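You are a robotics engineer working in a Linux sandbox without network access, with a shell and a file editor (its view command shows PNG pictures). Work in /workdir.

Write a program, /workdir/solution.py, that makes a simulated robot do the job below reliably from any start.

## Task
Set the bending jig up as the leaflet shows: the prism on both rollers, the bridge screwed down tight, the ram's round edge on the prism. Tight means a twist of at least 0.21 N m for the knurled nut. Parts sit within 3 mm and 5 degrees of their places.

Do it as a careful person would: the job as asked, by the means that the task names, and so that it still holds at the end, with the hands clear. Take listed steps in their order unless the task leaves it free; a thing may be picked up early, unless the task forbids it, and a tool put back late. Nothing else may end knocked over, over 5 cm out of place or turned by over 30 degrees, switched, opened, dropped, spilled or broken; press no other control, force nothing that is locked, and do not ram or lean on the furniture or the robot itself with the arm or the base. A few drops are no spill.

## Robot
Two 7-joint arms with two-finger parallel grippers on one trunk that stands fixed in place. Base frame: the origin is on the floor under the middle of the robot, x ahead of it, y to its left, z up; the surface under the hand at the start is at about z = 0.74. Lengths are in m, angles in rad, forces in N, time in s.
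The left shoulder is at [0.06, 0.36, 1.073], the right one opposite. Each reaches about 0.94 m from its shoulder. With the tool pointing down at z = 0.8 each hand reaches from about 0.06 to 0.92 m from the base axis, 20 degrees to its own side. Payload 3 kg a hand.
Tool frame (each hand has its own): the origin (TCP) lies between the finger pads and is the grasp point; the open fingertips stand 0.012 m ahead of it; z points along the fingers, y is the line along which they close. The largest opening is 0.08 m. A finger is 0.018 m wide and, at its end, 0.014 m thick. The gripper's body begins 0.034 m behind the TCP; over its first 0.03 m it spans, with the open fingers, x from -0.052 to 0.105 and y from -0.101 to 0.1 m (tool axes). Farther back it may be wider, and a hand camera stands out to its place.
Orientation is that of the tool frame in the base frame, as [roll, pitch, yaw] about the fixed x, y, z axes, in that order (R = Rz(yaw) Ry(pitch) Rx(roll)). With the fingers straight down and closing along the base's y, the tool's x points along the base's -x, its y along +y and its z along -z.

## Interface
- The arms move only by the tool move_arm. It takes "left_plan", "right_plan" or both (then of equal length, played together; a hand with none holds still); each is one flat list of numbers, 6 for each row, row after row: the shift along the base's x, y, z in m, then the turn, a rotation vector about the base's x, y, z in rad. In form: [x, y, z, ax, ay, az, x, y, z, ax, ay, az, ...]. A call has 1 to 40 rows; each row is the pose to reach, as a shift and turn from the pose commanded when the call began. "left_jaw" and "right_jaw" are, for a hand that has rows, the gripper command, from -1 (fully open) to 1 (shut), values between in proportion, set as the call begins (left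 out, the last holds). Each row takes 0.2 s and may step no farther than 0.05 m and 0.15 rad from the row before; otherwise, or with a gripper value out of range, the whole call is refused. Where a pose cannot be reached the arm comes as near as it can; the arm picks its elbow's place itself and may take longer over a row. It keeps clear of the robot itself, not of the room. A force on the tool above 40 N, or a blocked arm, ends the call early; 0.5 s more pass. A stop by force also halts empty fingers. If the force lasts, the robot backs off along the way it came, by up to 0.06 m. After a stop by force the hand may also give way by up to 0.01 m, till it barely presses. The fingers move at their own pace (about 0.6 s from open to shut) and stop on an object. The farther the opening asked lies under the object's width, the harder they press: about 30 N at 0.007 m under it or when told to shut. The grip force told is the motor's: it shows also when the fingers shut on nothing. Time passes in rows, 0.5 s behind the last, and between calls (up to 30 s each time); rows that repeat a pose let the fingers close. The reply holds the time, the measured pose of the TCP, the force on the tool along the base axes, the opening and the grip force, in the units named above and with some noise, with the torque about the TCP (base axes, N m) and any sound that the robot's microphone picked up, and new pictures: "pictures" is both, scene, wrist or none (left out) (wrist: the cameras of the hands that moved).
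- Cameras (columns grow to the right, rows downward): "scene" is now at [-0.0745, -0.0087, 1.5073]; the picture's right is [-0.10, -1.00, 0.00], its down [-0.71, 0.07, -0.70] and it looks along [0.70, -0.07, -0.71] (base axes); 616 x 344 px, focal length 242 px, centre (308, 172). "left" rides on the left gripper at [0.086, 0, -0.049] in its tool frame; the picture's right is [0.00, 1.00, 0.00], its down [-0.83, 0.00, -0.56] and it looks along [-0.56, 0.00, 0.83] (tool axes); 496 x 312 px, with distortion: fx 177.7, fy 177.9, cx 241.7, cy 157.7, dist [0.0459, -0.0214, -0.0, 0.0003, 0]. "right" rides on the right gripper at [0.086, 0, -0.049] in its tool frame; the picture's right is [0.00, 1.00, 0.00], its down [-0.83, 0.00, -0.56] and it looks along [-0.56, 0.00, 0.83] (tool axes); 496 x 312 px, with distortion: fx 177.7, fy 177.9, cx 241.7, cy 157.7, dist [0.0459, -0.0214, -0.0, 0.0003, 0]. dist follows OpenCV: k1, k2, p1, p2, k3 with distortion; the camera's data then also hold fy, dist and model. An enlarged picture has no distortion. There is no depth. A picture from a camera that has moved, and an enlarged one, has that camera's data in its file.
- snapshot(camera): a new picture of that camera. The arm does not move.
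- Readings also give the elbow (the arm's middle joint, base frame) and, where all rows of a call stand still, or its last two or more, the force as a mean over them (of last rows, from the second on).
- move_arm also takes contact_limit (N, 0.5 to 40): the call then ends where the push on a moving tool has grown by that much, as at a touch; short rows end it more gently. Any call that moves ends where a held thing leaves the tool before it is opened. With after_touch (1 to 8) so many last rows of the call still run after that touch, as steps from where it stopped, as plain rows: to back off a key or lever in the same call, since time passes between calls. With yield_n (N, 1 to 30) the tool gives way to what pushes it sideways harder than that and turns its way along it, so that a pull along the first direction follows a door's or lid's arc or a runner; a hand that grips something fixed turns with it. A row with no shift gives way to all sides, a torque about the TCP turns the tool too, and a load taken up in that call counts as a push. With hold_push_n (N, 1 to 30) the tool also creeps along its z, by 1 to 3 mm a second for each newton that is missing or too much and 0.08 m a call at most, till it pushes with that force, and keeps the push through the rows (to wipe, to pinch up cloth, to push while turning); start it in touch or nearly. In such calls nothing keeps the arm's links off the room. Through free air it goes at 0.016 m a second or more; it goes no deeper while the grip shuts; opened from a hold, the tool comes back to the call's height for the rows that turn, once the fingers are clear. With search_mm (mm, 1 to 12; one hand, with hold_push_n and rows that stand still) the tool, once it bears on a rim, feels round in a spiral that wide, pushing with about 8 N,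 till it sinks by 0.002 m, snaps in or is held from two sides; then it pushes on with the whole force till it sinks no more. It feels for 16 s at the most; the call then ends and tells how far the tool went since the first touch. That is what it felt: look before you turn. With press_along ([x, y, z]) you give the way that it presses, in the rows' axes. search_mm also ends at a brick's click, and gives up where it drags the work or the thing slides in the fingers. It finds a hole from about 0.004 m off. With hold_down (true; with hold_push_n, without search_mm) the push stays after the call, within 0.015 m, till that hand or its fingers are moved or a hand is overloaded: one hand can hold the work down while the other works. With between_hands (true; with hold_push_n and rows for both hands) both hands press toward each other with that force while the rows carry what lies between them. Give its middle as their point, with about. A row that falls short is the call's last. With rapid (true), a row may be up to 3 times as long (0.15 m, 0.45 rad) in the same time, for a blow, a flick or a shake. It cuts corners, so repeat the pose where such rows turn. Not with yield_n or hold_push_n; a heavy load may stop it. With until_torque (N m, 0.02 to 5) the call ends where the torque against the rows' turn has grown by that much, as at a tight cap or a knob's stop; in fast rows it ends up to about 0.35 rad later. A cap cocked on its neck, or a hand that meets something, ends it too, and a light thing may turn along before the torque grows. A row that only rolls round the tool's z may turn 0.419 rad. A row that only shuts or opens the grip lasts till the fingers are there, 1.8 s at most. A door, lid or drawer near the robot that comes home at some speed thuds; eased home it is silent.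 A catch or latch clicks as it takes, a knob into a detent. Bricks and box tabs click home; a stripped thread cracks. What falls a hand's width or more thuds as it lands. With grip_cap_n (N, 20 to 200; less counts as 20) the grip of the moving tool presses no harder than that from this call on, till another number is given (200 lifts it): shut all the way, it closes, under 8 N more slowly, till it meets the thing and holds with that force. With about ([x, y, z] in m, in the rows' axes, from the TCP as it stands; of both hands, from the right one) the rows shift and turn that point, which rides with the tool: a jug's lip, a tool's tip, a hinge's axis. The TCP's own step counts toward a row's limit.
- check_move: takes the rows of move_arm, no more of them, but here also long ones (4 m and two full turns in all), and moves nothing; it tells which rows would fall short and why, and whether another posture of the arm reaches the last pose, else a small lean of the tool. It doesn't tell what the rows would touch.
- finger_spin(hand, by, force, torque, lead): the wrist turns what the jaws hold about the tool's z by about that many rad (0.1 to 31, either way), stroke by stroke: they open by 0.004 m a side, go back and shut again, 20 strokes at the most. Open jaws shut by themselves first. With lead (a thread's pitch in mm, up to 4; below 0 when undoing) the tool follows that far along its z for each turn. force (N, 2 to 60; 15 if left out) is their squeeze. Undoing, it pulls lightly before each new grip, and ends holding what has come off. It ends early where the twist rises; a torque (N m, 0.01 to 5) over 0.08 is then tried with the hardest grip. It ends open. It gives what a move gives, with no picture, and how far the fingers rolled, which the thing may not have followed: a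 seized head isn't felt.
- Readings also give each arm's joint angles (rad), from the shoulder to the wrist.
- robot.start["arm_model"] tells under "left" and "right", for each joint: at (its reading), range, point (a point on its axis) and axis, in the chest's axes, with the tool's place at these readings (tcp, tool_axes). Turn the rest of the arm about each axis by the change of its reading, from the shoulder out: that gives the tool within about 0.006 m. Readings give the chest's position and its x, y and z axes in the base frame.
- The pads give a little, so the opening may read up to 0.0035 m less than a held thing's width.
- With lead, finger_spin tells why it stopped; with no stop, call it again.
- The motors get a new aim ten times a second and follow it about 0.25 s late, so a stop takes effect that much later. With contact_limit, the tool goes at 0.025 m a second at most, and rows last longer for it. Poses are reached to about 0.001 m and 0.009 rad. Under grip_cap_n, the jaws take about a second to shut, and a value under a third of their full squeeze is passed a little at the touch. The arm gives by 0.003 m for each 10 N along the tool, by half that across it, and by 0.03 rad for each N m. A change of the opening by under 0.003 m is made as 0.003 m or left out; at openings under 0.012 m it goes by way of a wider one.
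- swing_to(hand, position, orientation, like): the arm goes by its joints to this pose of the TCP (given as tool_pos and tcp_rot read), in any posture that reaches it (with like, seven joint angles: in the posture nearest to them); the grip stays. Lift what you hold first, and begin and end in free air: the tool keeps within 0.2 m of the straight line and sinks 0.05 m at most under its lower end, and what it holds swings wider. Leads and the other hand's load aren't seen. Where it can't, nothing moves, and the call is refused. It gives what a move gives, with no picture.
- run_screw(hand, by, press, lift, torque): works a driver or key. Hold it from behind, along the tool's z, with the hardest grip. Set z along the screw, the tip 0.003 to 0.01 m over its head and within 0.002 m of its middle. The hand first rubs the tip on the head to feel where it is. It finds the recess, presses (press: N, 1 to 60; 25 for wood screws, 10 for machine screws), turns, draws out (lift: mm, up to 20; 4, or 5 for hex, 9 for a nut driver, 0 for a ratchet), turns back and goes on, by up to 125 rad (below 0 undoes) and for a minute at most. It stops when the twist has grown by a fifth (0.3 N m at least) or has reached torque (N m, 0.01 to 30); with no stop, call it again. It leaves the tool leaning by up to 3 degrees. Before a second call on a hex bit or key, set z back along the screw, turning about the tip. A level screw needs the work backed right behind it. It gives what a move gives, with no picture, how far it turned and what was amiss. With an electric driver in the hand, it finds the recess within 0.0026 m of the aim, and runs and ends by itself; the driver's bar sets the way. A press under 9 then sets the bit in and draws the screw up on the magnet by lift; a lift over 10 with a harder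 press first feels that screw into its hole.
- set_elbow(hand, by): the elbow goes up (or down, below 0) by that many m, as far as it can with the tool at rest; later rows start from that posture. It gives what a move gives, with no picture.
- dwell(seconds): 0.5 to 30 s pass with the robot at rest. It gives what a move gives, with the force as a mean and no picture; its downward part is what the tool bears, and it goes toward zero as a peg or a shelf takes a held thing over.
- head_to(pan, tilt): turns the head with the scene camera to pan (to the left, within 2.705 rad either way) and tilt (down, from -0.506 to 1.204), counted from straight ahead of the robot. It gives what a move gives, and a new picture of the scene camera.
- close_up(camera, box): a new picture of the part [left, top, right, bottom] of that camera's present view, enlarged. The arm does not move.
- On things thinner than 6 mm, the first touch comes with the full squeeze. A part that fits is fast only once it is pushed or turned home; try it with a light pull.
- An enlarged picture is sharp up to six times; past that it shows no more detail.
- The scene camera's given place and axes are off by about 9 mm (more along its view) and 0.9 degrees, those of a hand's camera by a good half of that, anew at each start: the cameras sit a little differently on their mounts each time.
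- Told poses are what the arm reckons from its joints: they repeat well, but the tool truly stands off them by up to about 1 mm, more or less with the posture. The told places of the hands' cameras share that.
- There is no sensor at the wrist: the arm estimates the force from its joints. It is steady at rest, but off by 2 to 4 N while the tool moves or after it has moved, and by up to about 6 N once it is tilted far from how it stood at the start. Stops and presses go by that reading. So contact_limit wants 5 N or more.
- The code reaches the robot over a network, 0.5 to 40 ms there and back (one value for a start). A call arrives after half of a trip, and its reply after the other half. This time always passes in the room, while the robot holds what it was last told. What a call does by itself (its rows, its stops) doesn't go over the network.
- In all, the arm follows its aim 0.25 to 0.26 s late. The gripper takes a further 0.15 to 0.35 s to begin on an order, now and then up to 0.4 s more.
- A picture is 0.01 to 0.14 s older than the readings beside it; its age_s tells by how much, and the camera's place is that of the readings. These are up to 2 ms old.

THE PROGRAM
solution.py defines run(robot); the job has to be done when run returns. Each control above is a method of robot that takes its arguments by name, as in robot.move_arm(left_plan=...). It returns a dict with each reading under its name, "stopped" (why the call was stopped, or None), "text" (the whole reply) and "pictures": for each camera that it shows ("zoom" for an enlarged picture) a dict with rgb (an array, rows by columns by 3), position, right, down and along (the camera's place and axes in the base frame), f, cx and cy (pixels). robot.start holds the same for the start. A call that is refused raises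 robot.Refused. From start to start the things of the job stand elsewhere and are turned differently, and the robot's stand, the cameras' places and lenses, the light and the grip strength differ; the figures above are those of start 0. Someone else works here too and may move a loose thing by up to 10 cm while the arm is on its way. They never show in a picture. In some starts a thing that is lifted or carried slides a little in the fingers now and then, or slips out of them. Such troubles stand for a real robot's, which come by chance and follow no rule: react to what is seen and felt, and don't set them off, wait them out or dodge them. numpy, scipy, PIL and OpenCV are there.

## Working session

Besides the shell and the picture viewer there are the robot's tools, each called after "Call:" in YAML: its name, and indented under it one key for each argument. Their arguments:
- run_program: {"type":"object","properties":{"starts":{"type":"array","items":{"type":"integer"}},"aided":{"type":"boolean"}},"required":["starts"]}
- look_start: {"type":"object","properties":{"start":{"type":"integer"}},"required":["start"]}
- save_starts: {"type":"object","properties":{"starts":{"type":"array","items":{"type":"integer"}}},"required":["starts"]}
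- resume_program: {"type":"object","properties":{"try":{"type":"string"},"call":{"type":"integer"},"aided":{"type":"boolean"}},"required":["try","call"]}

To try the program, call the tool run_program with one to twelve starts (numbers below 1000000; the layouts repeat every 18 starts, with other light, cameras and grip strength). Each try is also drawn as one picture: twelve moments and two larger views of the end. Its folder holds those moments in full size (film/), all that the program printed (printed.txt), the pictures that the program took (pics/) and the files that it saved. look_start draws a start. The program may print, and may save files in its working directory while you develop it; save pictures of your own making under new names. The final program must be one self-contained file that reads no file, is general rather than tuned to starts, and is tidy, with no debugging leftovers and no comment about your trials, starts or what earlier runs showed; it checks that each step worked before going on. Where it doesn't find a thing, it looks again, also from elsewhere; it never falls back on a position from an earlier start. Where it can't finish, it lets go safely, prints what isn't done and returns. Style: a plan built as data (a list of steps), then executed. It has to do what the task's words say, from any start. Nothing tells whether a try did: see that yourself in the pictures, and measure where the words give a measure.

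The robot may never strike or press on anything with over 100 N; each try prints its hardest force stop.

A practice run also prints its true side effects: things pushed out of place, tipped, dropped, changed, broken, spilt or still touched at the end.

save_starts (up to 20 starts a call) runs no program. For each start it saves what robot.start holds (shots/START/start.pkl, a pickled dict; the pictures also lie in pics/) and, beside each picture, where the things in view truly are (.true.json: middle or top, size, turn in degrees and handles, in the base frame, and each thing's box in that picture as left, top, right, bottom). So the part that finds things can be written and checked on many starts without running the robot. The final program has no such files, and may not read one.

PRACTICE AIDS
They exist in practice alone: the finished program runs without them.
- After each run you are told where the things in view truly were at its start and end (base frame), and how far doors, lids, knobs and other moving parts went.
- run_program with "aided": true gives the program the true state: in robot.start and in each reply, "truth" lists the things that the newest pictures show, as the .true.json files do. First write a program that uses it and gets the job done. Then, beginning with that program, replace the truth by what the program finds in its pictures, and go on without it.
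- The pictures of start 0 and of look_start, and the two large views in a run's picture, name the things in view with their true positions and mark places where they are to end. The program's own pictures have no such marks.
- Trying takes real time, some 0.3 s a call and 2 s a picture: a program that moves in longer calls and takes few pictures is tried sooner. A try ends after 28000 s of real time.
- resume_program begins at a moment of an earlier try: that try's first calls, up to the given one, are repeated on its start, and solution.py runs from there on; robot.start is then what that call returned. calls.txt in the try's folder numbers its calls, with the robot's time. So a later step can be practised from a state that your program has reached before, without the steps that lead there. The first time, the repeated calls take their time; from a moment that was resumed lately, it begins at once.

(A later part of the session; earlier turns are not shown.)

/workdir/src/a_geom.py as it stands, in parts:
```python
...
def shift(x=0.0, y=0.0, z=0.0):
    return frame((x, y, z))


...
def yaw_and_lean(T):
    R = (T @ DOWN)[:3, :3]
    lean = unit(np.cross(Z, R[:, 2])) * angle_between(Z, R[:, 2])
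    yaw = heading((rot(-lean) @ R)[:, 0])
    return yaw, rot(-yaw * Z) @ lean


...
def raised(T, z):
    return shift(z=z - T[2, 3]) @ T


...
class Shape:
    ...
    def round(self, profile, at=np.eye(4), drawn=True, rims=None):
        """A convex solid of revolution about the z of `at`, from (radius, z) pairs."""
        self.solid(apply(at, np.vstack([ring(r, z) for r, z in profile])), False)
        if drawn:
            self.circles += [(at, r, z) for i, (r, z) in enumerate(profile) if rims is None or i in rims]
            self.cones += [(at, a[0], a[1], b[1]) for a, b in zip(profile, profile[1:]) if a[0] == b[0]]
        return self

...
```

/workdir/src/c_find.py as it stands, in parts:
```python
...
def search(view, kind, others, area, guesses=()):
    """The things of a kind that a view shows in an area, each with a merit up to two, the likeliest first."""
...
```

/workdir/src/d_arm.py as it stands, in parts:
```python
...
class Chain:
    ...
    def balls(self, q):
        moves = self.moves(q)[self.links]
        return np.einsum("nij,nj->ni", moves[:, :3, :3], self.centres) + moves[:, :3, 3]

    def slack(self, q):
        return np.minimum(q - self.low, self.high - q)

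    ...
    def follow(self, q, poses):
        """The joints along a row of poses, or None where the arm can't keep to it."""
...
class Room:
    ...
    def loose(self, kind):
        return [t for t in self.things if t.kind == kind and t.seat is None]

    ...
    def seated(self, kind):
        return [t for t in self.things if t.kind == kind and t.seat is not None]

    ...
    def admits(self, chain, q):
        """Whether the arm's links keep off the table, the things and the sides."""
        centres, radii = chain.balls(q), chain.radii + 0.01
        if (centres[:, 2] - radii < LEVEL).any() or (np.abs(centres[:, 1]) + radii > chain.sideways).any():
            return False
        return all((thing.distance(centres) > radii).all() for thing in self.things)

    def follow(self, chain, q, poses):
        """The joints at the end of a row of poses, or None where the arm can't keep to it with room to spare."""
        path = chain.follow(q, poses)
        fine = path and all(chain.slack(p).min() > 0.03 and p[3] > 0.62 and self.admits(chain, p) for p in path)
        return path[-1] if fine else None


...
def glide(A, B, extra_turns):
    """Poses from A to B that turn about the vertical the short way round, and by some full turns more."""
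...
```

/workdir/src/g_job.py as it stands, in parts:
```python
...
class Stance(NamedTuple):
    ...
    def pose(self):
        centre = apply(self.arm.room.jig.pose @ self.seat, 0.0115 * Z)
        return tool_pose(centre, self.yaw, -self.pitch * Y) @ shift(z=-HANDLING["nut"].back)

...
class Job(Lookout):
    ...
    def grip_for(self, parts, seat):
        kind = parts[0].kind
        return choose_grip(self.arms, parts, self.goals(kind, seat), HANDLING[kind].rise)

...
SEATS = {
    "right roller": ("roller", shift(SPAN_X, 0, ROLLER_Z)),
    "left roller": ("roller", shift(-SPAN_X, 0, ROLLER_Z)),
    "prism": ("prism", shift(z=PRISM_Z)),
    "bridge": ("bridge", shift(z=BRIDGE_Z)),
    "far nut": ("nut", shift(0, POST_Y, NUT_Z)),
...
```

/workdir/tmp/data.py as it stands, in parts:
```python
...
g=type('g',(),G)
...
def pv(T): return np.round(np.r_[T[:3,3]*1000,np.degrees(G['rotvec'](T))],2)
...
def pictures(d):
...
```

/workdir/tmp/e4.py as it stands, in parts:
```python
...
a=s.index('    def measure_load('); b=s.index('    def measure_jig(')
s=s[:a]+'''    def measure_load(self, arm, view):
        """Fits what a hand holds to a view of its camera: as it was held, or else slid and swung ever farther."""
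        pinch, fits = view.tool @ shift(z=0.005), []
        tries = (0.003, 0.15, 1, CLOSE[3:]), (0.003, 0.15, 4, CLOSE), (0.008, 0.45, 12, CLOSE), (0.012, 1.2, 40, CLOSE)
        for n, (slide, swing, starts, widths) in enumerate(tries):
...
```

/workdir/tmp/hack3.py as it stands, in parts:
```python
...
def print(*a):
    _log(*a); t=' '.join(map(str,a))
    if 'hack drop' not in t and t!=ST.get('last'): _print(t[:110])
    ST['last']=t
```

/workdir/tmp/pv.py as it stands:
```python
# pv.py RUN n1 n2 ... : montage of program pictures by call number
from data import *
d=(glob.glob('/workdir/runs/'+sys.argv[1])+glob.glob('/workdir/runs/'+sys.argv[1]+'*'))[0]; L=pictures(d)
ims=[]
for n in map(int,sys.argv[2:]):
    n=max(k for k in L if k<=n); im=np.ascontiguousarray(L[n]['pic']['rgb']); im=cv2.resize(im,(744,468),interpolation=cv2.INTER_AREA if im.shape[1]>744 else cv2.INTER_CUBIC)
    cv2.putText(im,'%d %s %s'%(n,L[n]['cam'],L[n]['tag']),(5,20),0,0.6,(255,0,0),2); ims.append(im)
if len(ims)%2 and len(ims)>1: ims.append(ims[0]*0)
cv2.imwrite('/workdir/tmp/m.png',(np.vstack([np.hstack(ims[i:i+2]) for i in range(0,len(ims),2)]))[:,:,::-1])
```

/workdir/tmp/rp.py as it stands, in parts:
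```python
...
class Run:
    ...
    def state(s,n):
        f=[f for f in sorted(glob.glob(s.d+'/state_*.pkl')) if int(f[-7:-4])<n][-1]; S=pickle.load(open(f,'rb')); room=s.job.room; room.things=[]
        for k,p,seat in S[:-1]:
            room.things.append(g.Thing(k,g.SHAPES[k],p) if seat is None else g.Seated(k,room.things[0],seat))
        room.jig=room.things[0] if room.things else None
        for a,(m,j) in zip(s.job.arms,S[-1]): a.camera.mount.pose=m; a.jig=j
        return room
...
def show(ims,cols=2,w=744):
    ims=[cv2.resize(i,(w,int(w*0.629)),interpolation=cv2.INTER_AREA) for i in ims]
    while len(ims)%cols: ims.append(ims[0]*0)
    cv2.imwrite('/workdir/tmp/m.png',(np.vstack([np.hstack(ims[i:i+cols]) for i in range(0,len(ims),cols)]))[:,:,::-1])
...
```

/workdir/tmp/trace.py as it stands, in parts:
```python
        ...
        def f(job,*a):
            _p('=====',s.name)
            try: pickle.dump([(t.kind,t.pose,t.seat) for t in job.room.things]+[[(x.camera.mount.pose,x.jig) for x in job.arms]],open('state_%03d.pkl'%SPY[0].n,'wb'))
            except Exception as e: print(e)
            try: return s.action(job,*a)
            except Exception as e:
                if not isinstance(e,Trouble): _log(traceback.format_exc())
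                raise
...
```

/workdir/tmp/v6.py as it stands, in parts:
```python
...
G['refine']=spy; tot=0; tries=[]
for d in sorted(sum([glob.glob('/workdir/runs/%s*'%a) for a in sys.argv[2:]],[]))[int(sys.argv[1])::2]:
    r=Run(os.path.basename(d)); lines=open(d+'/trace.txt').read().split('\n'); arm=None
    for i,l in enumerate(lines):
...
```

```bash
cd /workdir; cat > tmp/odd2.py <<'E'
# odd2.py RUNPREFIX [width] : irregular lines, each pattern at most twice
import sys,glob,re,collections
w=int(sys.argv[2]) if len(sys.argv)>2 else 150
for d in sorted(glob.glob('/workdir/runs/'+sys.argv[1]+'*')):
    try: L=open(d+'/trace.txt').read().split('\n')
    except Exception: continue
    t=[l for l in L if re.match(r' *\d+ +\d+ ',l)]
    print('####',d.split('/')[-1],L[-2][:60],t[-1][:10]); c=collections.Counter()
    for i,l in enumerate(L[:-2]):
        if re.search(r"^[a-zA-Z]|(take|inspect|measure) False|relax|move False \{\} .*short [0-9][0-9]|Error|contact_limit': (15|20)|STOP (?!.*(contact|touch|hack))",l) and 'hack' not in l:
            k=re.sub(r'[-\d. \[\],]+','#',l); c[k]+=1
            if c[k]<=1: print(i+1,l[:w])
E
python3 tmp/odd2.py 026 130 | tail -n +12
```

```text
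294  337  682  measure False [0.08] bridge [501.9, 57.0, 754.3] yaw 128 tilt 7 err [-3.1, -5.0, -2.7] tilt 40 
295  338  684 take False gap 51.8 
339 set the bridge on the posts: the bridge can't be taken where it lies
#### 026_start14 Not done: lay the left roller in its saddle; lay the prism o  355  697 
38    [42 t=106] STOP stopped in row 14 (right hand): the force on the tool changed by as much as was asked; the
104    [156 t=312] STOP stopped in row 7 (left hand): the force on the tool changed by as much as was asked; the c
123 lay the left roller in its saddle: no roller is in sight
126  200  392   relax [ 0.906 -0.136 -0.168  2.484 -0.033  0.789  0.763] 
194 lay the left roller in its saddle: the right arm has no clear way
199 let go and take the hands clear: the right arm has no clear way
#### 026_start15 Not done: lay the left roller in its saddle; lay the prism o  233  477 
41    [42 t=134] STOP stopped in row 14 (right hand): the force on the tool changed by as much as was asked; the
110    [157 t=352] STOP stopped in row 14 (left hand): the force on the tool changed by as much as was asked; the 
124    [178 t=386] STOP stopped in row 9 (left hand): the force on the tool changed by as much as was asked; the c
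131 lay the left roller in its saddle: no roller is in sight
134  205  450   relax [-1.136  0.426  1.888  2.454 -0.522  0.901  1.127] 
135 lay the left roller in its saddle: the left arm has no clear way
155 let go and take the hands clear: the left arm has no clear way
#### 026_start16 Not done: stand the ram on the prism; take the hands clear  884 1688 
90    [87 t=190] STOP stopped in row 9 (left hand): the force on the tool changed by as much as was asked; the c
132  132  275   relax [ 0.813 -0.527 -0.747  2.789 -0.483  0.819 -1.084] 
199    [204 t=412] STOP stopped in row 11 (left hand): the force on the tool changed by as much as was asked; the 
252    [260 t=525] STOP stopped in row 6 (left hand): the held thing left the tool; the commanded pose is now the 
253  260  525  move False {} rows 7 at [575.6, -51.5, 807.3] yaw -38 lean 0 short 18.8 mm 0.00 F [-0.1  0.4 -0.2] T [-0.33  0.45 -0.19
254 set the bridge on the posts: the bridge didn't come up (stopped in row 6 (left hand): the held thing left the tool; the commanded 
309 set a nut on the far post: the nut didn't come up (stopped in row 6 (left hand): the held thing left the tool; the commanded pose 
347 set a nut on the far post: the left arm has no clear way
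387 set a nut on the near post: the nut didn't come up (stopped in row 6 (left hand): the held thing left the tool; the commanded pose
501    [533 t=1132] STOP stopped in row 8 (right hand): the held thing left the tool; the commanded pose is now the
503 stand the ram on the prism: the ram didn't come up (stopped in row 8 (right hand): the held thing left the tool; the commanded pos
529    [560 t=1183] STOP stopped in row 12 (right hand): the arm was blocked; the commanded pose is now the measure
531 stand the ram on the prism: the right arm stopped on its way (stopped in row 12 (right hand): the arm was blocked; the commanded p
533    [562 t=1186] STOP stopped in row 2 (right hand): the arm was blocked; the commanded pose is now the measured
557    [585 t=1223] STOP stopped in row 14 (right hand): the force on the tool changed by as much as was asked; the
639 stand the ram on the prism: the right arm stopped on its way (stopped in row 3 (right hand): the held thing left the tool; the com
797 stand the ram on the prism: the ram can't be taken where it lies
#### 026_start17 Not done: lay the right roller in its saddle; lay the left r  659  997 
88    [119 t=235] STOP stopped in row 15 (left hand): the force on the tool changed by as much as was asked; the 
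91  121  236 take False gap 79.9 
188 lay the right roller in its saddle: the roller can't be taken where it lies
560  641  976   relax [-1.129  0.422  1.878  2.452 -0.518  0.897  1.122] 
561 lay the right roller in its saddle: the left arm has no clear way
566 let go and take the hands clear: the left arm has no clear way
#### 026_start18 Not done: stand the ram on the prism; take the hands clear 1562 2773 
105    [98 t=221] STOP stopped in row 9 (left hand): the force on the tool changed by as much as was asked; the c
245    [245 t=504] STOP stopped in row 11 (right hand): the force on the tool changed by as much as was asked; the
701 stand the ram on the prism: the ram can't be taken where it lies
#### 026_start19 Not done: set a nut on the near post; stand the ram on the p  434 1068 
233    [247 t=508] STOP stopped in row 11 (right hand): the force on the tool changed by as much as was asked; the
251    [271 t=547] STOP stopped in row 23 (left hand): the force on the tool changed by as much as was asked; the 
346  373  811  measure False [0.02] nut [379.1, 326.8, 747.5] yaw 0 tilt 0 err [22.1, -77.2, 0.5] tilt 180 
347 set a nut on the near post: the nut doesn't show well
360  384  867  move False {} rows 31 at [332.5, 277.6, 1019.7] yaw 34 lean 0 short 162.9 mm 0.08 F [ 0.9  1.  -0.8] T [0.03 0.04 0.03]
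361 set a nut on the near post: the right arm stopped on its way (None)
#### 026_start20 Not done: stand the ram on the prism; take the hands clear 1336 2354 
57    [54 t=136] STOP stopped in row 7 (left hand): the held thing left the tool; the commanded pose is now the 
59 lay the right roller in its saddle: the roller didn't come up (stopped in row 7 (left hand): the held thing left the tool; the com
108    [106 t=239] STOP stopped in row 9 (left hand): the force on the tool changed by as much as was asked; the c
238    [256 t=544] STOP stopped in row 23 (right hand): the force on the tool changed by as much as was asked; the
487 stand the ram on the prism: the ram can't be taken where it lies
578    [667 t=1296] STOP stopped in row 10 (right hand): the held thing left the tool; the commanded pose is now th
986    [1183 t=2114] STOP stopped in row 8 (right hand): the held thing left the tool; the commanded pose is now the
988 stand the ram on the prism: the ram didn't come up (stopped in row 8 (right hand): the held thing left the tool; the commanded pos
#### 026_start21 Not done: set a nut on the near post; stand the ram on the p  761 2000 
91    [87 t=194] STOP stopped in row 9 (left hand): the force on the tool changed by as much as was asked; the c
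125    [123 t=260] STOP stopped in row 5 (left hand): the held thing left the tool; the commanded pose is now the 
126  123  260  move False {} rows 8 at [567.5, 178.4, 801.8] yaw -3 lean 0 short 29.6 mm 0.00 F [-2.2 -0.5  0.2] T [-0.04 -0.24 -0.19]
127 lay the left roller in its saddle: the roller didn't come up (stopped in row 5 (left hand): the held thing left the tool; the comm
208    [208 t=439] STOP stopped in row 5 (right hand): the held thing left the tool; the commanded pose is now the
210 lay the prism on the rollers: the prism didn't come up (stopped in row 5 (right hand): the held thing left the tool; the commanded
314    [319 t=672] STOP stopped in row 23 (right hand): the force on the tool changed by as much as was asked; the
370 set a nut on the far post: the right arm stopped on its way (stopped in row 4 (right hand): the held thing left the tool; the comm
387  394  888 take False gap 48.0 
479 set a nut on the far post: the nut can't be taken where it lies
674 set a nut on the near post: the nut can't be taken where it lies
#### 026_start22 Not done: stand the ram on the prism; take the hands clear 1173 2019 
41    [36 t=98] STOP stopped in row 20 (right hand): the force on the tool changed by as much as was asked; the
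44   38  102  move False {} rows 7 at [764.0, -70.1, 829.9] yaw 45 lean 1 short 10.2 mm 0.02 F [-0.3 -1.  -0.2] T [0.03 0.01 0.03] q 
88    [88 t=199] STOP stopped in row 7 (left hand): the held thing left the tool; the commanded pose is now the 
90 lay the right roller in its saddle: the roller didn't come up (stopped in row 7 (left hand): the held thing left the tool; the com
140    [137 t=299] STOP stopped in row 9 (left hand): the force on the tool changed by as much as was asked; the c
276    [284 t=583] STOP stopped in row 20 (right hand): the force on the tool passed its limit at 40 N (the readin
350    [373 t=776] STOP stopped in row 10 (left hand): the force on the tool changed by as much as was asked; the 
593 stand the ram on the prism: the ram can't be taken where it lies
644    [741 t=1344] STOP stopped in row 5 (right hand): the held thing left the tool; the commanded pose is now the
646 stand the ram on the prism: the ram didn't come up (stopped in row 5 (right hand): the held thing left the tool; the commanded pos
997 stand the ram on the prism: the right arm stopped on its way (stopped in row 4 (right hand): the held thing left the tool; the com
#### 026_start23 Not done: stand the ram on the prism; take the hands clear 1251 2379 
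36    [36 t=98] STOP stopped in row 20 (right hand): the force on the tool changed by as much as was asked; the
160    [168 t=355] STOP stopped in row 9 (left hand): the force on the tool changed by as much as was asked; the c
195    [206 t=432] STOP stopped in row 4 (right hand): the held thing left the tool; the commanded pose is now the
196  206  432   move False {} rows 4 at [688.1, -189.4, 940.6] yaw 93 lean 0 short 14.6 mm 0.00 F [0.  1.  1.5] T [-0.15 -0.12  0.16] 
197 lay the prism on the rollers: the right arm stopped on its way (stopped in row 4 (right hand): the held thing left the tool; the c
338    [361 t=765] STOP stopped in row 9 (right hand): the force on the tool changed by as much as was asked; the 
358    [385 t=839] STOP stopped in row 14 (left hand): the force on the tool changed by as much as was asked; the 
370 set a nut on the near post: the nut didn't come up (stopped in row 7 (right hand): the held thing left the tool; the commanded pos
596 stand the ram on the prism: the ram can't be taken where it lies
681 stand the ram on the prism: the ram didn't come up (stopped in row 6 (right hand): the held thing left the tool; the commanded pos
```

```bash
cd /workdir; grep -n "=====" runs/026_start22/trace.txt | head -40 | tail -14; awk 'NR>=455 && NR<=520' runs/026_start22/trace.txt | cut -c1-190; ls runs/026_start22 | head -30
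```

```text
244: 251  492 ===== set the bridge on the posts
264: 272  539 ===== set the bridge on the posts
298: 312  620 ===== set a nut on the far post
318: 334  660 ===== set a nut on the far post
338: 355  719 ===== set a nut on the far post
356: 378  781 ===== set a nut on the near post
374: 401  822 ===== stand the ram on the prism
443: 488  955 ===== stand the ram on the prism
480: 532 1031 ===== stand the ram on the prism
601: 684 1251 ===== stand the ram on the prism
654: 747 1354 ===== stand the ram on the prism
739: 852 1519 ===== stand the ram on the prism
860:1004 1757 ===== stand the ram on the prism
981:1156 1990 ===== stand the ram on the prism
 504  987 take True gap 43.9 
 504  987 set_down > 
   [506 t=992] STOP stopped in row 14 (right hand): the force on the tool changed by as much as was asked; the
 506  992  move False {'contact_limit': 8.0} rows 14 at [417.6, -280.1, 755.4] yaw 15 lean 0 short 5.2 mm 0.01 F [ 0.8  0.  -1.6] T [-0.16 -0.03  0.13] q [-0.34  0.39  0.35  2.68 -0.97  0.15
 509  997 set_down done 
 509  997 choose_grip NONE 
 509  997 study > 
 512 1000  measure True [0.79] ram [420.3, -278.9, 749.6] yaw -166 tilt 84 err [0.3, 0.1, -0.4] tilt 84 
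 515 1004  measure True [0.79, 0.82] ram [420.1, -278.8, 749.8] yaw -165 tilt 84 err [0.1, 0.2, -0.2] tilt 84 
 515 1004 study done 
 515 1004 choose_grip NONE 
 515 1004 choose_grip right [417.0, -279.6, 755.6] yaw 14 lean 1 > [416.8, -280.8, 755.5] yaw 15 lean 1 op 64 rough 
 518 1008  measure True [0.82, 0.77, 0.7] ram [420.3, -278.7, 749.7] yaw -165 tilt 84 err [0.3, 0.3, -0.3] tilt 84 
 518 1008 hover True 
 521 1015  measure True [0.96] ram [420.4, -278.6, 749.7] yaw -164 tilt 84 err [0.4, 0.4, -0.3] tilt 84 
   [526 t=0] STOP hack: the held thing left the tool
 526 1022  move False HACK ram at [417.2, -279.5, 825.6] yaw 15 lean 1
stand the ram on the prism: the ram didn't come up (hack drop)
 526 1022 recover > 
 530 1031  check_jig [0.91] jig [658.1, -59.9, 810.0] yaw -90 tilt 0 err [0.1, 0.1, 0.0] tilt 0 
 532 1031  survey 
      board [553.0, 166.2, 750.0] yaw -113 tilt 0 
      holder [689.8, -349.1, 754.0] yaw 90 tilt 0 err [-3.2, 0.9, 0.0] tilt 0
      ram [419.0, -276.8, 749.7] yaw -166 tilt 84 err [-1.0, 1.2, -0.3] tilt 84 
 532 1031 recover done 
 532 1031 ===== stand the ram on the prism
 532 1031 choose_grip NONE 
 532 1031 study > 
 535 1038  measure True [0.79] ram [420.4, -277.5, 749.6] yaw -166 tilt 84 err [0.4, 0.5, -0.4] tilt 84 
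 538 1041  measure True [0.79, 0.85] ram [420.4, -277.4, 749.8] yaw -165 tilt 84 err [0.4, 0.6, -0.2] tilt 84 
 538 1041 study done 
 538 1041 choose_grip NONE 
 538 1041 choose_grip right [417.2, -278.3, 755.6] yaw 15 lean 1 > [416.8, -280.8, 755.5] yaw 15 lean 1 op 64 rough 
 541 1045  measure True [0.76, 0.84, 0.6] ram [420.4, -277.4, 749.8] yaw -165 tilt 84 err [0.4, 0.6, -0.2] tilt 84 
 541 1045 hover True 
 544 1050  measure True [0.9] ram [421.3, -277.4, 749.9] yaw -164 tilt 84 err [1.3, 0.6, -0.1] tilt 84 
 548 1055  measure_load [0.93] [-41.9, -0.2, 9.3, -132.7, -0.3, -121.5] err [1.1, -0.2, 0.6] tilt 84 
 548 1055 take True gap 43.9 
 548 1055 set_down > 
   [550 t=1060] STOP stopped in row 14 (right hand): the force on the tool changed by as much as was asked; the
 550 1060  move False {'contact_limit': 8.0} rows 14 at [417.0, -279.7, 756.0] yaw 15 lean 1 short 5.5 mm 0.01 F [0.8 0.  2.1] T [0.06 0.03 0.05] q [-2.04 -0.47  2.52  2.65  1.2   0.29 -0.92
 553 1064 set_down done 
 553 1064 choose_grip NONE 
 553 1064 study > 
 556 1067  measure True [0.77] ram [419.3, -278.7, 749.6] yaw -165 tilt 84 err [0.3, 0.3, -0.4] tilt 84 
 559 1071  measure True [0.73, 0.83] ram [419.1, -278.6, 749.8] yaw -165 tilt 84 err [0.1, 0.4, -0.2] tilt 84 
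 559 1071 study done 
 559 1071 choose_grip NONE 
 559 1071 choose_grip right [415.9, -279.5, 755.6] yaw 15 lean 1 > [416.8, -280.8, 755.5] yaw 15 lean 1 op 64 rough 
 562 1074  measure True [0.83] ram [420.1, -278.4, 749.8] yaw -165 tilt 84 err [1.1, 0.6, -0.2] tilt 84 
 562 1074 hover True 
 565 1080  measure True [0.93] ram [420.1, -278.4, 750.0] yaw -164 tilt 84 err [1.1, 0.6, 0.0] tilt 84 
 569 1084  measure_load [0.95] [-41.7, -0.1, 9.1, -132.4, -0.1, -121.8] err [1.5, 0.9, -0.1] tilt 85 
 569 1084 take True gap 43.9 
 569 1084 set_down > 
   [571 t=1089] STOP stopped in row 14 (right hand): the force on the tool changed by as much as was asked; the
 571 1089  move False {'contact_limit': 8.0} rows 14 at [417.5, -280.2, 756.1] yaw 15 lean 1 short 5.6 mm 0.01 F [ 0.3 -1.4 -2.1] T [0.17 0.05 0.13] q [-2.06 -0.47  2.53  2.65  1.16  0.28 -0
 574 1094 set_down done 
 574 1094 choose_grip NONE 
 574 1094 study > 
 577 1097  measure True [0.77] ram [419.2, -279.2, 749.6] yaw -165 tilt 84 err [0.2, -0.2, -0.4] tilt 84 
 580 1100  measure True [0.87] ram [419.4, -278.9, 749.6] yaw -165 tilt 84 err [0.4, 0.1, -0.4] tilt 84 
 580 1100 study done 
 580 1100 choose_grip NONE 
 580 1100 choose_grip right [416.2, -279.7, 755.5] yaw 15 lean 1 > [416.8, -280.8, 755.5] yaw 15 lean 1 op 64 rough 
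 583 1104  measure True [0.88, 0.76] ram [419.6, -278.9, 749.6] yaw -165 tilt 84 err [0.6, 0.1, -0.4] tilt 84 
calls.txt
film
film.png
pics
pics.pkl
printed.txt
solution.py
start.pkl
state_000.pkl
state_024.pkl
state_056.pkl
state_079.pkl
state_098.pkl
state_1004.pkl
state_1156.pkl
state_119.pkl
state_142.pkl
state_165.pkl
state_185.pkl
state_206.pkl
state_229.pkl
state_251.pkl
state_272.pkl
state_312.pkl
state_334.pkl
state_355.pkl
state_378.pkl
state_401.pkl
state_488.pkl
state_532.pkl
```

```bash
cd /workdir/tmp; cat data.py | head -30; cat > t1.py <<'E'
from rp import *
for name in ['026_start16','026_start18','026_start20','026_start22','026_start23']:
    r=Run(name); ns=[int(f.split('_')[-1][:-4]) for f in glob.glob(r.d+'/state_*.pkl')]
    n=sorted(x for x in ns if x<1000)[-1]; room=r.state(n+1); job=r.job
    for low in (0,1):
        if low:
            for t in room.seated('nut'): t.seat=g.shift(z=-0.0075)@t.seat
        gr=job.grip_for(room.loose('ram'),g.SEATS['ram'][1])
        print(name,n,low,[round(t.seat[2,3],4) for t in room.seated('nut')],bool(gr))
E
OMP_NUM_THREADS=1 python3 t1.py
```

```text
import pickle,sys,glob,os
sys.path.insert(0,'/workdir'); sys.path.insert(0,'/workdir/tmp')
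import numpy as np, cv2
from dev import *
def rd(f):
    out=[]
    with open(f,'rb') as h:
        while True:
            try: out.append(pickle.load(h))
            except EOFError: return out
G=load(*sorted(glob.glob('/workdir/src/[a-y]_*.py')),'/workdir/tmp/logwrap.py')
g=type('g',(),G)
RUNS=sorted(glob.glob('/workdir/runs/01[56]_start*'))
SURVEYS=sorted(glob.glob('/workdir/runs/014_start*'))
def get(d):
    st=pickle.load(open(d+'/start.pkl','rb')); L=rd(d+'/pics.pkl')
    things=[G['true_thing'](t) for t in st['truth']]
    return st,L,things
def pv(T): return np.round(np.r_[T[:3,3]*1000,np.degrees(G['rotvec'](T))],2)
import json,re
class Lazy(dict):
    def __missing__(s,k):
        if k!='rgb': raise KeyError(k)
        s[k]=cv2.imread(s['file'])[:,:,::-1].copy(); return s[k]
def pictures(d):
    meta={e['n']:e for e in rd(d+'/pics.pkl')} if os.path.exists(d+'/pics.pkl') else {}
    ns=[int(l.split()[0]) for l in open(d+'/calls.txt') if re.search('snapshot|close_up',l)]
    fs=sorted([f for f in glob.glob(d+'/pics/*.png') if not os.path.basename(f).startswith('000_')],key=lambda f:int(os.path.basename(f).split('_')[0])); out={}
    for n,f in zip(ns,fs):
        p=Lazy(json.load(open(f[:-3]+'json'))); p['file']=f; e=dict(meta.get(n,{}))
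026_start16 737 0 [np.float64(0.1298), np.float64(0.1298)] False
026_start16 737 1 [np.float64(0.1223), np.float64(0.1223)] True
026_start18 959 0 [np.float64(0.1298), np.float64(0.1298)] False
026_start18 959 1 [np.float64(0.1223), np.float64(0.1223)] True
026_start20 890 0 [np.float64(0.1298), np.float64(0.1298)] False
026_start20 890 1 [np.float64(0.1223), np.float64(0.1223)] True
026_start22 852 0 [np.float64(0.1298), np.float64(0.1298)] False
026_start22 852 1 [np.float64(0.1223), np.float64(0.1223)] True
026_start23 932 0 [np.float64(0.1298), np.float64(0.1298)] False
026_start23 932 1 [np.float64(0.1223), np.float64(0.1223)] True
```

```bash
cd /workdir/tmp; sed -n 148,156p ../runs/026_start12/trace.txt | cut -c1-200; sed -n 120,128p ../runs/026_start14/trace.txt | cut -c1-200;  sed -n 188,196p ../runs/026_start14/trace.txt | cut -c1-200; sed -n 344,348p ../runs/026_start16/trace.txt | cut -c1-200; sed -n 356,364p ../runs/026_start19/trace.txt | cut -c1-260; cat > t2.py <<'E'
from rp import *
import re
for name,hand in [('026_start12',0),('026_start14',1),('026_start15',0),('026_start17',0)]:
    r=Run(name); ns=[int(f.split('_')[-1][:-4]) for f in glob.glob(r.d+'/state_*.pkl')]
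    n=sorted(x for x in ns if x<1000)[-1]; room=r.state(n+1); job=r.job; a=job.arms[hand]
    l=[l for l in open(r.d+'/trace.txt') if 'relax' in l][-1]; q=np.array(re.findall(r'-?\d+\.\d*',l.split('relax')[1]),float)
    T=a.chain.pose(q); print(name,q,pv(T),g.yaw_and_lean(T), 'sideways',a.chain.sideways)
    c=a.chain.balls(q); print(np.round(np.abs(c[:,1])+a.chain.radii+0.01,3), room.admits(a.chain,q), a.chain.slack(q).round(2))
    qq=a.chain.follow(q,g.glide(T,g.raised(a.rest,T[2,3]),0))
    print(qq and [(room.admits(a.chain,p),round(a.chain.slack(p).min(),2)) for p in qq])
    print('start q',r.start[a.hand+'_joint angles'])
E
OMP_NUM_THREADS=1 python3 t2.py
```

```text
 173  383 recover done (cpu 32)
 173  383 ===== lay the left roller in its saddle
 173  383 choose_grip left [664.7, 137.3, 768.7] yaw -4 lean 22 > [709.6, 90.2, 788.2] yaw 0 lean 10 op 30  
lay the left roller in its saddle: the roller isn't where it was
 176  391 recover > 
 179  400  check_jig [0.85] jig [708.3, 40.2, 810.0] yaw -90 tilt 0 err [0.3, 0.2, 0.0] tilt 0 
 197  450   relax [-1.124  0.436  1.874  2.459 -0.543  0.888  1.138] 
lay the left roller in its saddle: the left arm has no clear way
 197  450 recover > 
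 179  337  misfit 0.8 mm 0.3 deg [-0.2 -0.  -0.8] sup [0.96, 0.86] 
 179  337 inspect True  
 179  337 ===== lay the left roller in its saddle
lay the left roller in its saddle: no roller is in sight
 179  337 recover > 
 183  350  check_jig [0.83] jig [709.1, 39.8, 810.0] yaw -90 tilt 0 err [1.1, -0.2, 0.0] tilt 0 
 200  392   relax [ 0.906 -0.136 -0.168  2.484 -0.033  0.789  0.763] 
 212  411  survey 
      board [761.3, 280.0, 750.0] yaw -98 tilt 0 
      nut [831.1, 113.6, 747.5] yaw 0 tilt 0 err [0.1, -0.4, 0.5] tilt 0 (cpu 30)
 335  671 recover done (cpu 34)
 335  671 ===== lay the left roller in its saddle
lay the left roller in its saddle: no roller is in sight
 335  671 recover > 
 337  679  relax [-1.133  0.424  1.881  2.457 -0.529  0.888  1.129] 
lay the left roller in its saddle: the right arm has no clear way
 337  679 recover > 
 339  681  relax [-1.127  0.422  1.878  2.456 -0.529  0.888  1.126] 
 358  764  measure_load [0.99] [-1.1, -0.0, 14.4, -90.0, -155.9, -0.0] err [1.2, -0.1, -0.3] tilt 1 
 358  764 take True gap 26.7 
 359  771   relax [ 2.288 -0.703 -1.991  1.854 -0.728  1.091 -0.461] 
set a nut on the far post: the left arm has no clear way
 359  771 recover > 
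 379  822 ===== set a nut on the near post
 379  822 choose_grip NONE 
 379  822 study > 
 382  851  measure True [0.87] nut [356.1, 403.2, 747.5] yaw -180 tilt 180 err [-0.9, -0.8, 0.5] tilt 180 
 384  867  move False {} rows 31 at [332.5, 277.6, 1019.7] yaw 34 lean 0 short 162.9 mm 0.08 F [ 0.9  1.  -0.8] T [0.03 0.04 0.03] q [-1.26 -0.72  2.17  1.48  0.6   1.26  0.25] 
set a nut on the near post: the right arm stopped on its way (None)
 384  867 recover > 
 386  872  check_jig [0.87] jig [708.8, 39.1, 810.0] yaw -90 tilt 0 err [0.8, -0.9, 0.0] tilt 0 
 389  872  survey 
026_start12 [-1.124  0.436  1.874  2.459 -0.543  0.888  1.138] [ 3.9947e+02  4.9960e+01  9.7912e+02  1.2000e-01  1.7974e+02 -7.1000e-01] (np.float64(-0.0013125654742075987), array([-0.00786003, -0.00453855,  0.        ])) sideways 0.7
[0.521 0.117 0.197 0.112 0.327 0.377 0.427 0.162 0.221 0.219 0.278] True [1.74 1.29 0.99 0.58 2.32 1.46 0.94]
[(True, np.float64(0.51)), (True, np.float64(0.46)), (True, np.float64(0.41)), (True, np.float64(0.37)), (True, np.float64(0.34)), (True, np.float64(0.32)), (True, np.float64(0.31)), (False, np.float64(0.31)), (False, np.float64(0.32)), (False, np.float64(0.35)), (False, np.float64(0.38)), (False, np.float64(0.42))]
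start q [0.099, -0.157, 0.061, 2.243, 0.01, 1.056, 0.154]
026_start14 [-1.129  0.422  1.878  2.456 -0.529  0.888  1.126] [ 4.0068e+02 -5.0550e+01  9.7931e+02 -1.5000e-01  1.7976e+02  2.2000e-01] (np.float64(0.0016570960485829337), array([ 0.00246733, -0.00424454,  0.        ])) sideways 0.7
[0.518 0.116 0.196 0.111 0.325 0.374 0.423 0.221 0.161 0.277 0.217] True [1.73 1.31 0.98 0.58 2.33 1.46 0.95]
[(True, np.float64(0.52)), (True, np.float64(0.46)), (True, np.float64(0.41)), (True, np.float64(0.37)), (True, np.float64(0.34)), (True, np.float64(0.32)), (True, np.float64(0.31)), (False, np.float64(0.31)), (False, np.float64(0.32)), (False, np.float64(0.34)), (False, np.float64(0.38)), (False, np.float64(0.42))]
start q [0.209, -0.105, 0.094, 2.313, 0.012, 0.934, 0.297]
026_start15 [-1.117  0.398  1.855  2.423 -0.492  0.902  1.087] [ 4.1220e+02  5.1280e+01  9.8376e+02  3.6000e-01 -1.7979e+02 -1.2000e-01] (np.float64(0.004001953424987298), array([0.00133797, 0.00360826, 0.        ])) sideways 0.7
[0.511 0.116 0.194 0.111 0.321 0.37  0.418 0.156 0.221 0.211 0.277] True [1.75 1.33 1.01 0.61 2.37 1.48 0.99]
[(True, np.float64(0.55)), (True, np.float64(0.49)), (True, np.float64(0.44)), (True, np.float64(0.4)), (True, np.float64(0.36)), (True, np.float64(0.34)), (True, np.float64(0.33)), (False, np.float64(0.33)), (False, np.float64(0.33)), (False, np.float64(0.35)), (False, np.float64(0.38)), (False, np.float64(0.42))]
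start q [0.284, -0.166, 0.094, 2.306, 0.019, 1.002, 0.367]
026_start17 [-1.155  0.44   1.883  2.463 -0.534  0.902  1.117] [ 4.0321e+02  6.0010e+01  9.7879e+02  4.3000e-01 -1.7951e+02  1.0000e-01] (np.float64(0.00480621781330666), array([-0.00104657,  0.00851453,  0.        ])) sideways 0.7
[0.525 0.125 0.204 0.12  0.334 0.383 0.432 0.168 0.23  0.224 0.286] True [1.71 1.29 0.98 0.57 2.33 1.48 0.96]
[(True, np.float64(0.51)), (True, np.float64(0.46)), (True, np.float64(0.41)), (True, np.float64(0.37)), (True, np.float64(0.34)), (True, np.float64(0.32)), (True, np.float64(0.31)), (False, np.float64(0.31)), (False, np.float64(0.33)), (False, np.float64(0.35)), (False, np.float64(0.38)), (False, np.float64(0.42))]
start q [0.138, -0.073, 0.058, 2.218, 0.005, 0.997, 0.192]
```

```bash
cd /workdir/tmp; sed -n 112,152p ../runs/026_start12/trace.txt | cut -c1-150 | grep -v "^      [a-qs-z]"; grep -n "" ../runs/026_start12/calls.txt | sed -n 147,150p | cut -c1-100; python3 pv.py 026_start12 148 149 175 176; grep -n "swing" ../runs/026_start16/calls.txt | cut -c1-200; sed -n 359,362p ../runs/026_start16/calls.txt | cut -c1-200
```

```text
 109  242 choose_grip left [568.9, 222.3, 769.3] yaw -9 lean 0 > [707.8, 91.1, 789.2] yaw 0 lean 0 op 30  
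 112  248  measure True [0.95] roller [569.6, 223.8, 761.0] yaw 80 tilt 0 err [-0.4, 0.8, -0.0] tilt 90 
 112  248 hover True 
 115  253  measure True [0.94, 0.98] roller [569.4, 223.9, 761.6] yaw 80 tilt 0 err [-0.6, 0.9, 0.6] tilt 90 
 119  257  measure_load [0.96] [-0.4, 0.0, 13.4, 127.3, 127.1, 0.1] err [-0.2, 0.9, 0.2] tilt 90 
 119  257 take True gap 8.4 
   [121 t=260] HEARD thud
   [122 t=0] STOP hack: the held thing left the tool
 122  261   move False HACK roller at [679.9, 117.7, 890.0] yaw -2 lean 0
lay the left roller in its saddle: the left arm stopped on its way (hack drop)
 122  261 recover > 
 126  269  check_jig [0.83] jig [708.3, 40.2, 810.0] yaw -90 tilt 0 err [0.3, 0.2, 0.0] tilt 0 
 146  318  survey 
      ram [824.0, -343.9, 749.9] yaw 85 tilt 84 err [2.0, 1.1, -0.1] tilt 84
      roller [663.1, 134.5, 760.8] yaw 88 tilt 0 err [0.1, 4.5, -2.2] tilt 90 (cpu 29)
 146  318 recover done (cpu 32)
 146  318 ===== lay the left roller in its saddle
 146  318 choose_grip left [664.7, 137.4, 768.7] yaw -3 lean 22 > [709.6, 90.2, 788.2] yaw 0 lean 10 op 30  
lay the left roller in its saddle: the roller isn't where it was
 149  326 recover > 
 153  335  check_jig [0.83] jig [708.3, 40.2, 810.0] yaw -90 tilt 0 err [0.3, 0.2, 0.0] tilt 0 
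 173  383  survey 
      ram [824.8, -344.0, 749.7] yaw 87 tilt 84 err [2.8, 1.0, -0.3] tilt 84
      roller [663.1, 134.5, 760.8] yaw 88 tilt 0 err [0.1, 4.5, -2.2] tilt 90 (cpu 28)
 173  383 recover done (cpu 32)
 173  383 ===== lay the left roller in its saddle
 173  383 choose_grip left [664.7, 137.3, 768.7] yaw -4 lean 22 > [709.6, 90.2, 788.2] yaw 0 lean 10 op 30  
lay the left roller in its saddle: the roller isn't where it was
 176  391 recover > 
147:147 320.8 s move_arm
148:148 325.7 s move_arm
149:149 325.7 s snapshot
150:150 326.7 s move_arm
132:132 275.3 s swing_to
368:368 798.2 s swing_to
359 770.8 s move_arm
360 772.7 s move_arm
361 776.9 s move_arm
362 780.3 s move_arm
```

View /workdir/tmp/m.png

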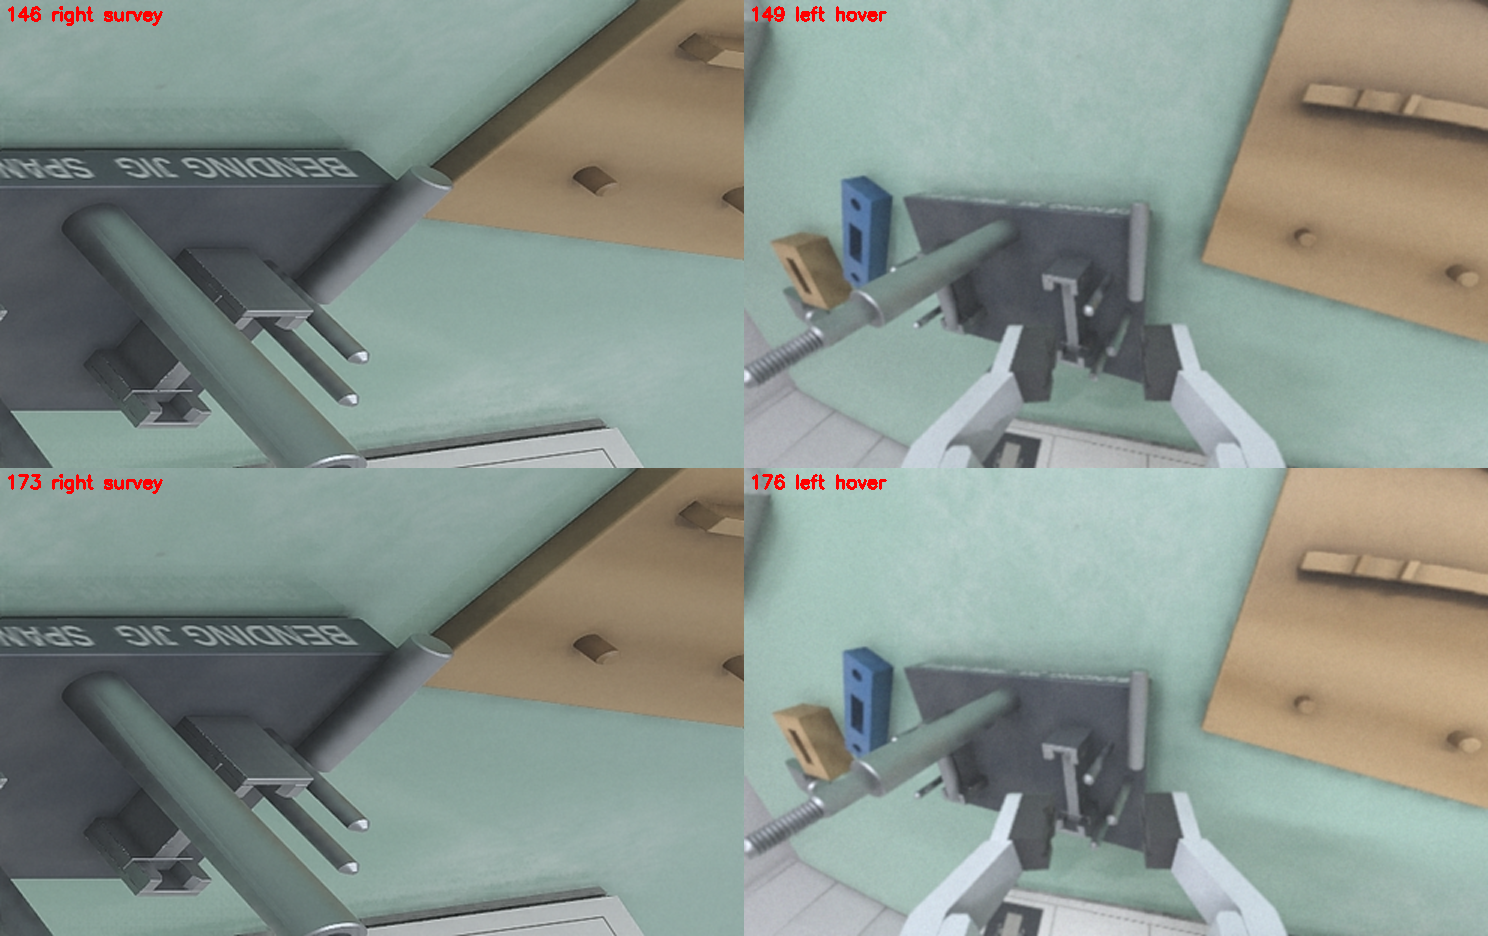

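```bash
cd /workdir/tmp; sed -n 78,112p ../runs/026_start17/trace.txt | cut -c1-170 | grep -v "^      [a-qs-z]"; echo; sed -n 368,412p ../runs/026_start21/trace.txt | cut -c1-170 | grep -v "^      [a-mo-z]"; python3 - <<'E'
from rp import *
ims=[]
for name,ns in [('026_start17',[118,130]),('026_start21',[393,420]),('026_start13',[330,337])]:
    L=pictures('/workdir/runs/'+name)
    for n in ns:
        n=max(k for k in L if k<=n); im=np.ascontiguousarray(L[n]['pic']['rgb']); cv2.putText(im,'%s %d'%(name[-2:],n),(5,20),0,0.6,(255,0,0),2); ims.append(im)
show(ims,3,500)
E
```

```text
 107  212 ===== lay the right roller in its saddle
 107  212 choose_grip NONE 
 107  212 study > 
 111  220  measure True [0.93] roller [605.1, 109.8, 745.0] yaw 109 tilt 0 err [0.1, 0.8, 0.0] tilt 90 
 114  224  measure True [0.89, 0.77] roller [605.2, 109.9, 745.1] yaw 109 tilt 0 err [0.2, 0.9, 0.1] tilt 90 
 114  224 study done 
 114  224 choose_grip NONE 
 114  224 choose_grip left [603.2, 115.6, 755.6] yaw -71 lean 0 > [414.2, 321.6, 755.5] yaw -15 lean 0 op 80 rough 
 117  229  measure True [0.91] roller [605.2, 109.8, 745.0] yaw 109 tilt 0 err [0.2, 0.8, 0.0] tilt 90 
 117  229 hover True 
   [119 t=235] STOP stopped in row 15 (left hand): the force on the tool changed by as much as was asked; the 
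 119  235  move False {'contact_limit': 8.0} rows 15 at [603.6, 115.8, 761.6] yaw -71 lean 0 short 6.1 mm 0.00 F [-1.1 -1.6  0.2] T [ 0.25 -0.12  0.07] q [ 0.76  0.7  -0.
 120  235  measure True [0.91, 0.97] roller [605.2, 109.9, 745.2] yaw 109 tilt 0 err [0.2, 0.9, 0.2] tilt 90 
 121  236 take False gap 79.9 
 121  236 choose_grip NONE 
 121  236 choose_grip left [603.3, 115.5, 755.7] yaw -71 lean 0 > [414.2, 321.6, 755.5] yaw -15 lean 0 op 80 rough 
 124  238  measure True [0.91, 0.96, 0.88] roller [605.2, 109.9, 745.3] yaw 109 tilt 0 err [0.2, 0.9, 0.3] tilt 90 
 124  238 hover True 
   [126 t=243] STOP stopped in row 14 (left hand): the force on the tool changed by as much as was asked; the 
 126  243  move False {'contact_limit': 8.0} rows 14 at [603.5, 115.4, 761.3] yaw -71 lean 0 short 5.5 mm 0.01 F [-1.6 -1.3  1. ] T [ 0.24 -0.28  0.04] q [ 0.75  0.7  -0.
 127  243  measure True [0.95, 0.89, 0.89] roller [605.0, 109.9, 745.4] yaw 109 tilt 0 err [-0.0, 0.9, 0.4] tilt 90 
 128  245 take False gap 79.9 
 128  245 choose_grip NONE 
 128  245 choose_grip left [603.0, 115.5, 755.9] yaw -71 lean 0 > [414.2, 321.6, 755.5] yaw -15 lean 0 op 80 rough 
 131  247  measure True [0.88, 0.89, 0.88] roller [605.0, 109.8, 745.4] yaw 109 tilt 0 err [0.0, 0.8, 0.4] tilt 90 
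 131  247 hover True 
   [133 t=252] STOP stopped in row 15 (left hand): the force on the tool changed by as much as was asked; the 
 133  252  move False {'contact_limit': 8.0} rows 15 at [603.0, 115.3, 761.6] yaw -71 lean 0 short 5.7 mm 0.00 F [-2.8 -0.1  1.3] T [ 0.21 -0.09  0.25] q [ 0.75  0.7  -0.
 134  252  measure True [0.95, 0.87, 0.93] roller [605.0, 109.5, 745.3] yaw 109 tilt 0 err [0.0, 0.5, 0.3] tilt 90 
 135  254 take False gap 79.9 
 135  254 choose_grip NONE 
 135  254 choose_grip left [603.1, 115.2, 755.8] yaw -71 lean 0 > [414.2, 321.6, 755.5] yaw -15 lean 0 op 80 rough 
 138  256  measure True [0.85, 0.86, 0.85] roller [605.3, 110.0, 745.6] yaw 109 tilt 0 err [0.3, 1.0, 0.6] tilt 90 
 138  256 hover True 
   [140 t=261] STOP stopped in row 14 (left hand): the force on the tool changed by as much as was asked; the 

   [378 t=830] HEARD thud
 378  830   move False {} rows 9 at [542.0, -0.6, 909.8] yaw 29 lean 1 short 163.4 mm 0.02 F [-0.7 -0.7 -0.4] T [ 0.08 -0.01  0.2 ] q [ 0.07  0.44  0.6   2.   -0.33  0.8 
set a nut on the far post: the right arm stopped on its way (stopped in row 4 (right hand): the held thing left the tool; the commanded pose is now the measured one)
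 378  830 recover > 
 383  837  check_jig [0.89] jig [657.7, -9.4, 810.0] yaw -90 tilt 0 err [-0.3, 0.6, 0.0] tilt 0 
 387  837  survey 
      nut [530.7, 1.2, 747.5] yaw 0 tilt 0 err [0.7, 1.2, 0.5] tilt 0
      nut [551.7, 247.2, 763.3] yaw -180 tilt 180 err [-6.3, -0.8, 8.3] tilt 180 (cpu 23)
 387  837 recover done (cpu 28)
 387  837 ===== set a nut on the far post
 387  837 choose_grip right [530.7, 1.2, 755.0] yaw 45 lean 0 > [705.7, -9.4, 885.5] yaw 30 lean 0 op 48  
 390  871  measure True [0.99] nut [530.3, 1.1, 747.5] yaw -0 tilt 0 err [0.3, 1.1, 0.5] tilt 0 
 390  871 hover True (cpu 12)
   [392 t=887] STOP stopped in row 13 (right hand): the force on the tool changed by as much as was asked; the
 392  887  move False {'contact_limit': 8.0} rows 14 at [530.5, 1.1, 767.4] yaw 45 lean 0 short 12.4 mm 0.00 F [-0.7 -0.6  1.5] T [ 0.1  -0.02 -0.05] q [ 0.22  0.7   0.41
 393  887  measure True [0.88, 0.97] nut [530.3, 0.6, 748.3] yaw -0 tilt 1 err [0.3, 0.6, 1.3] tilt 0 
 394  888 take False gap 48.0 
 394  888 choose_grip right [530.3, 0.7, 755.8] yaw 45 lean 1 > [705.7, -9.4, 885.5] yaw 30 lean 0 op 48  
 397  890  measure True [0.86, 0.97, 0.99] nut [530.4, 0.6, 748.2] yaw -0 tilt 0 err [0.4, 0.6, 1.2] tilt 0 
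 397  890 hover True (cpu 10)
   [399 t=904] STOP stopped in row 14 (right hand): the force on the tool changed by as much as was asked; the
 399  904  move False {'contact_limit': 8.0} rows 15 at [530.5, 1.0, 768.5] yaw 44 lean 0 short 12.8 mm 0.00 F [-1.  -1.6  0.4] T [ 0.3  -0.02  0.05] q [ 0.23  0.7   0.4 
 400  904  measure True [0.96, 0.99, 0.97] nut [530.4, 0.6, 748.3] yaw -0 tilt 1 err [0.4, 0.6, 1.3] tilt 0 
 401  906 take False gap 48.0 
 401  906 choose_grip right [530.4, 0.7, 755.8] yaw 45 lean 1 > [705.7, -9.4, 885.5] yaw 30 lean 0 op 48  
 404  907  measure True [0.99, 0.97, 0.99] nut [530.4, 0.7, 748.3] yaw -1 tilt 0 err [0.4, 0.7, 1.3] tilt 0 
 404  907 hover True (cpu 10)
   [406 t=922] STOP stopped in row 15 (right hand): the force on the tool changed by as much as was asked; the
 406  922  move False {'contact_limit': 8.0} rows 15 at [531.1, 0.1, 766.8] yaw 44 lean 0 short 11.1 mm 0.00 F [ 0.3 -1.4  0.1] T [0.28 0.08 0.12] q [ 0.24  0.7   0.39  1
 407  922  measure True [0.96, 0.99, 0.97] nut [530.3, 0.7, 748.3] yaw -1 tilt 1 err [0.3, 0.7, 1.3] tilt 0 
 408  923 take False gap 48.0 
 408  923 choose_grip right [530.4, 0.8, 755.8] yaw 44 lean 1 > [705.7, -9.4, 885.5] yaw 30 lean 0 op 48  
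 411  925  measure True [0.99, 0.98, 0.98] nut [530.3, 0.7, 748.3] yaw -1 tilt 0 err [0.3, 0.7, 1.3] tilt 0 
 411  925 hover True 
   [413 t=936] STOP stopped in row 14 (right hand): the force on the tool changed by as much as was asked; the
 413  936  move False {'contact_limit': 8.0} rows 14 at [531.1, 0.7, 766.6] yaw 44 lean 1 short 10.9 mm 0.00 F [-0.4 -0.8  1. ] T [ 0.05  0.08 -0.02] q [ 0.26  0.7   0.38
 414  936  measure True [0.99, 0.99, 0.98] nut [530.0, 0.5, 748.6] yaw -1 tilt 1 err [0.0, 0.5, 1.6] tilt 0 
 415  937 take False gap 48.0 
 415  937 choose_grip right [530.0, 0.6, 756.1] yaw 44 lean 1 > [705.7, -9.4, 885.5] yaw 30 lean 0 op 48  
 418  939  measure True [0.99, 0.98, 0.99] nut [530.0, 0.6, 748.5] yaw -1 tilt 0 err [0.0, 0.6, 1.5] tilt 0 
 418  939 hover True 
   [420 t=949] STOP stopped in row 15 (right hand): the force on the tool changed by as much as was asked; the
```

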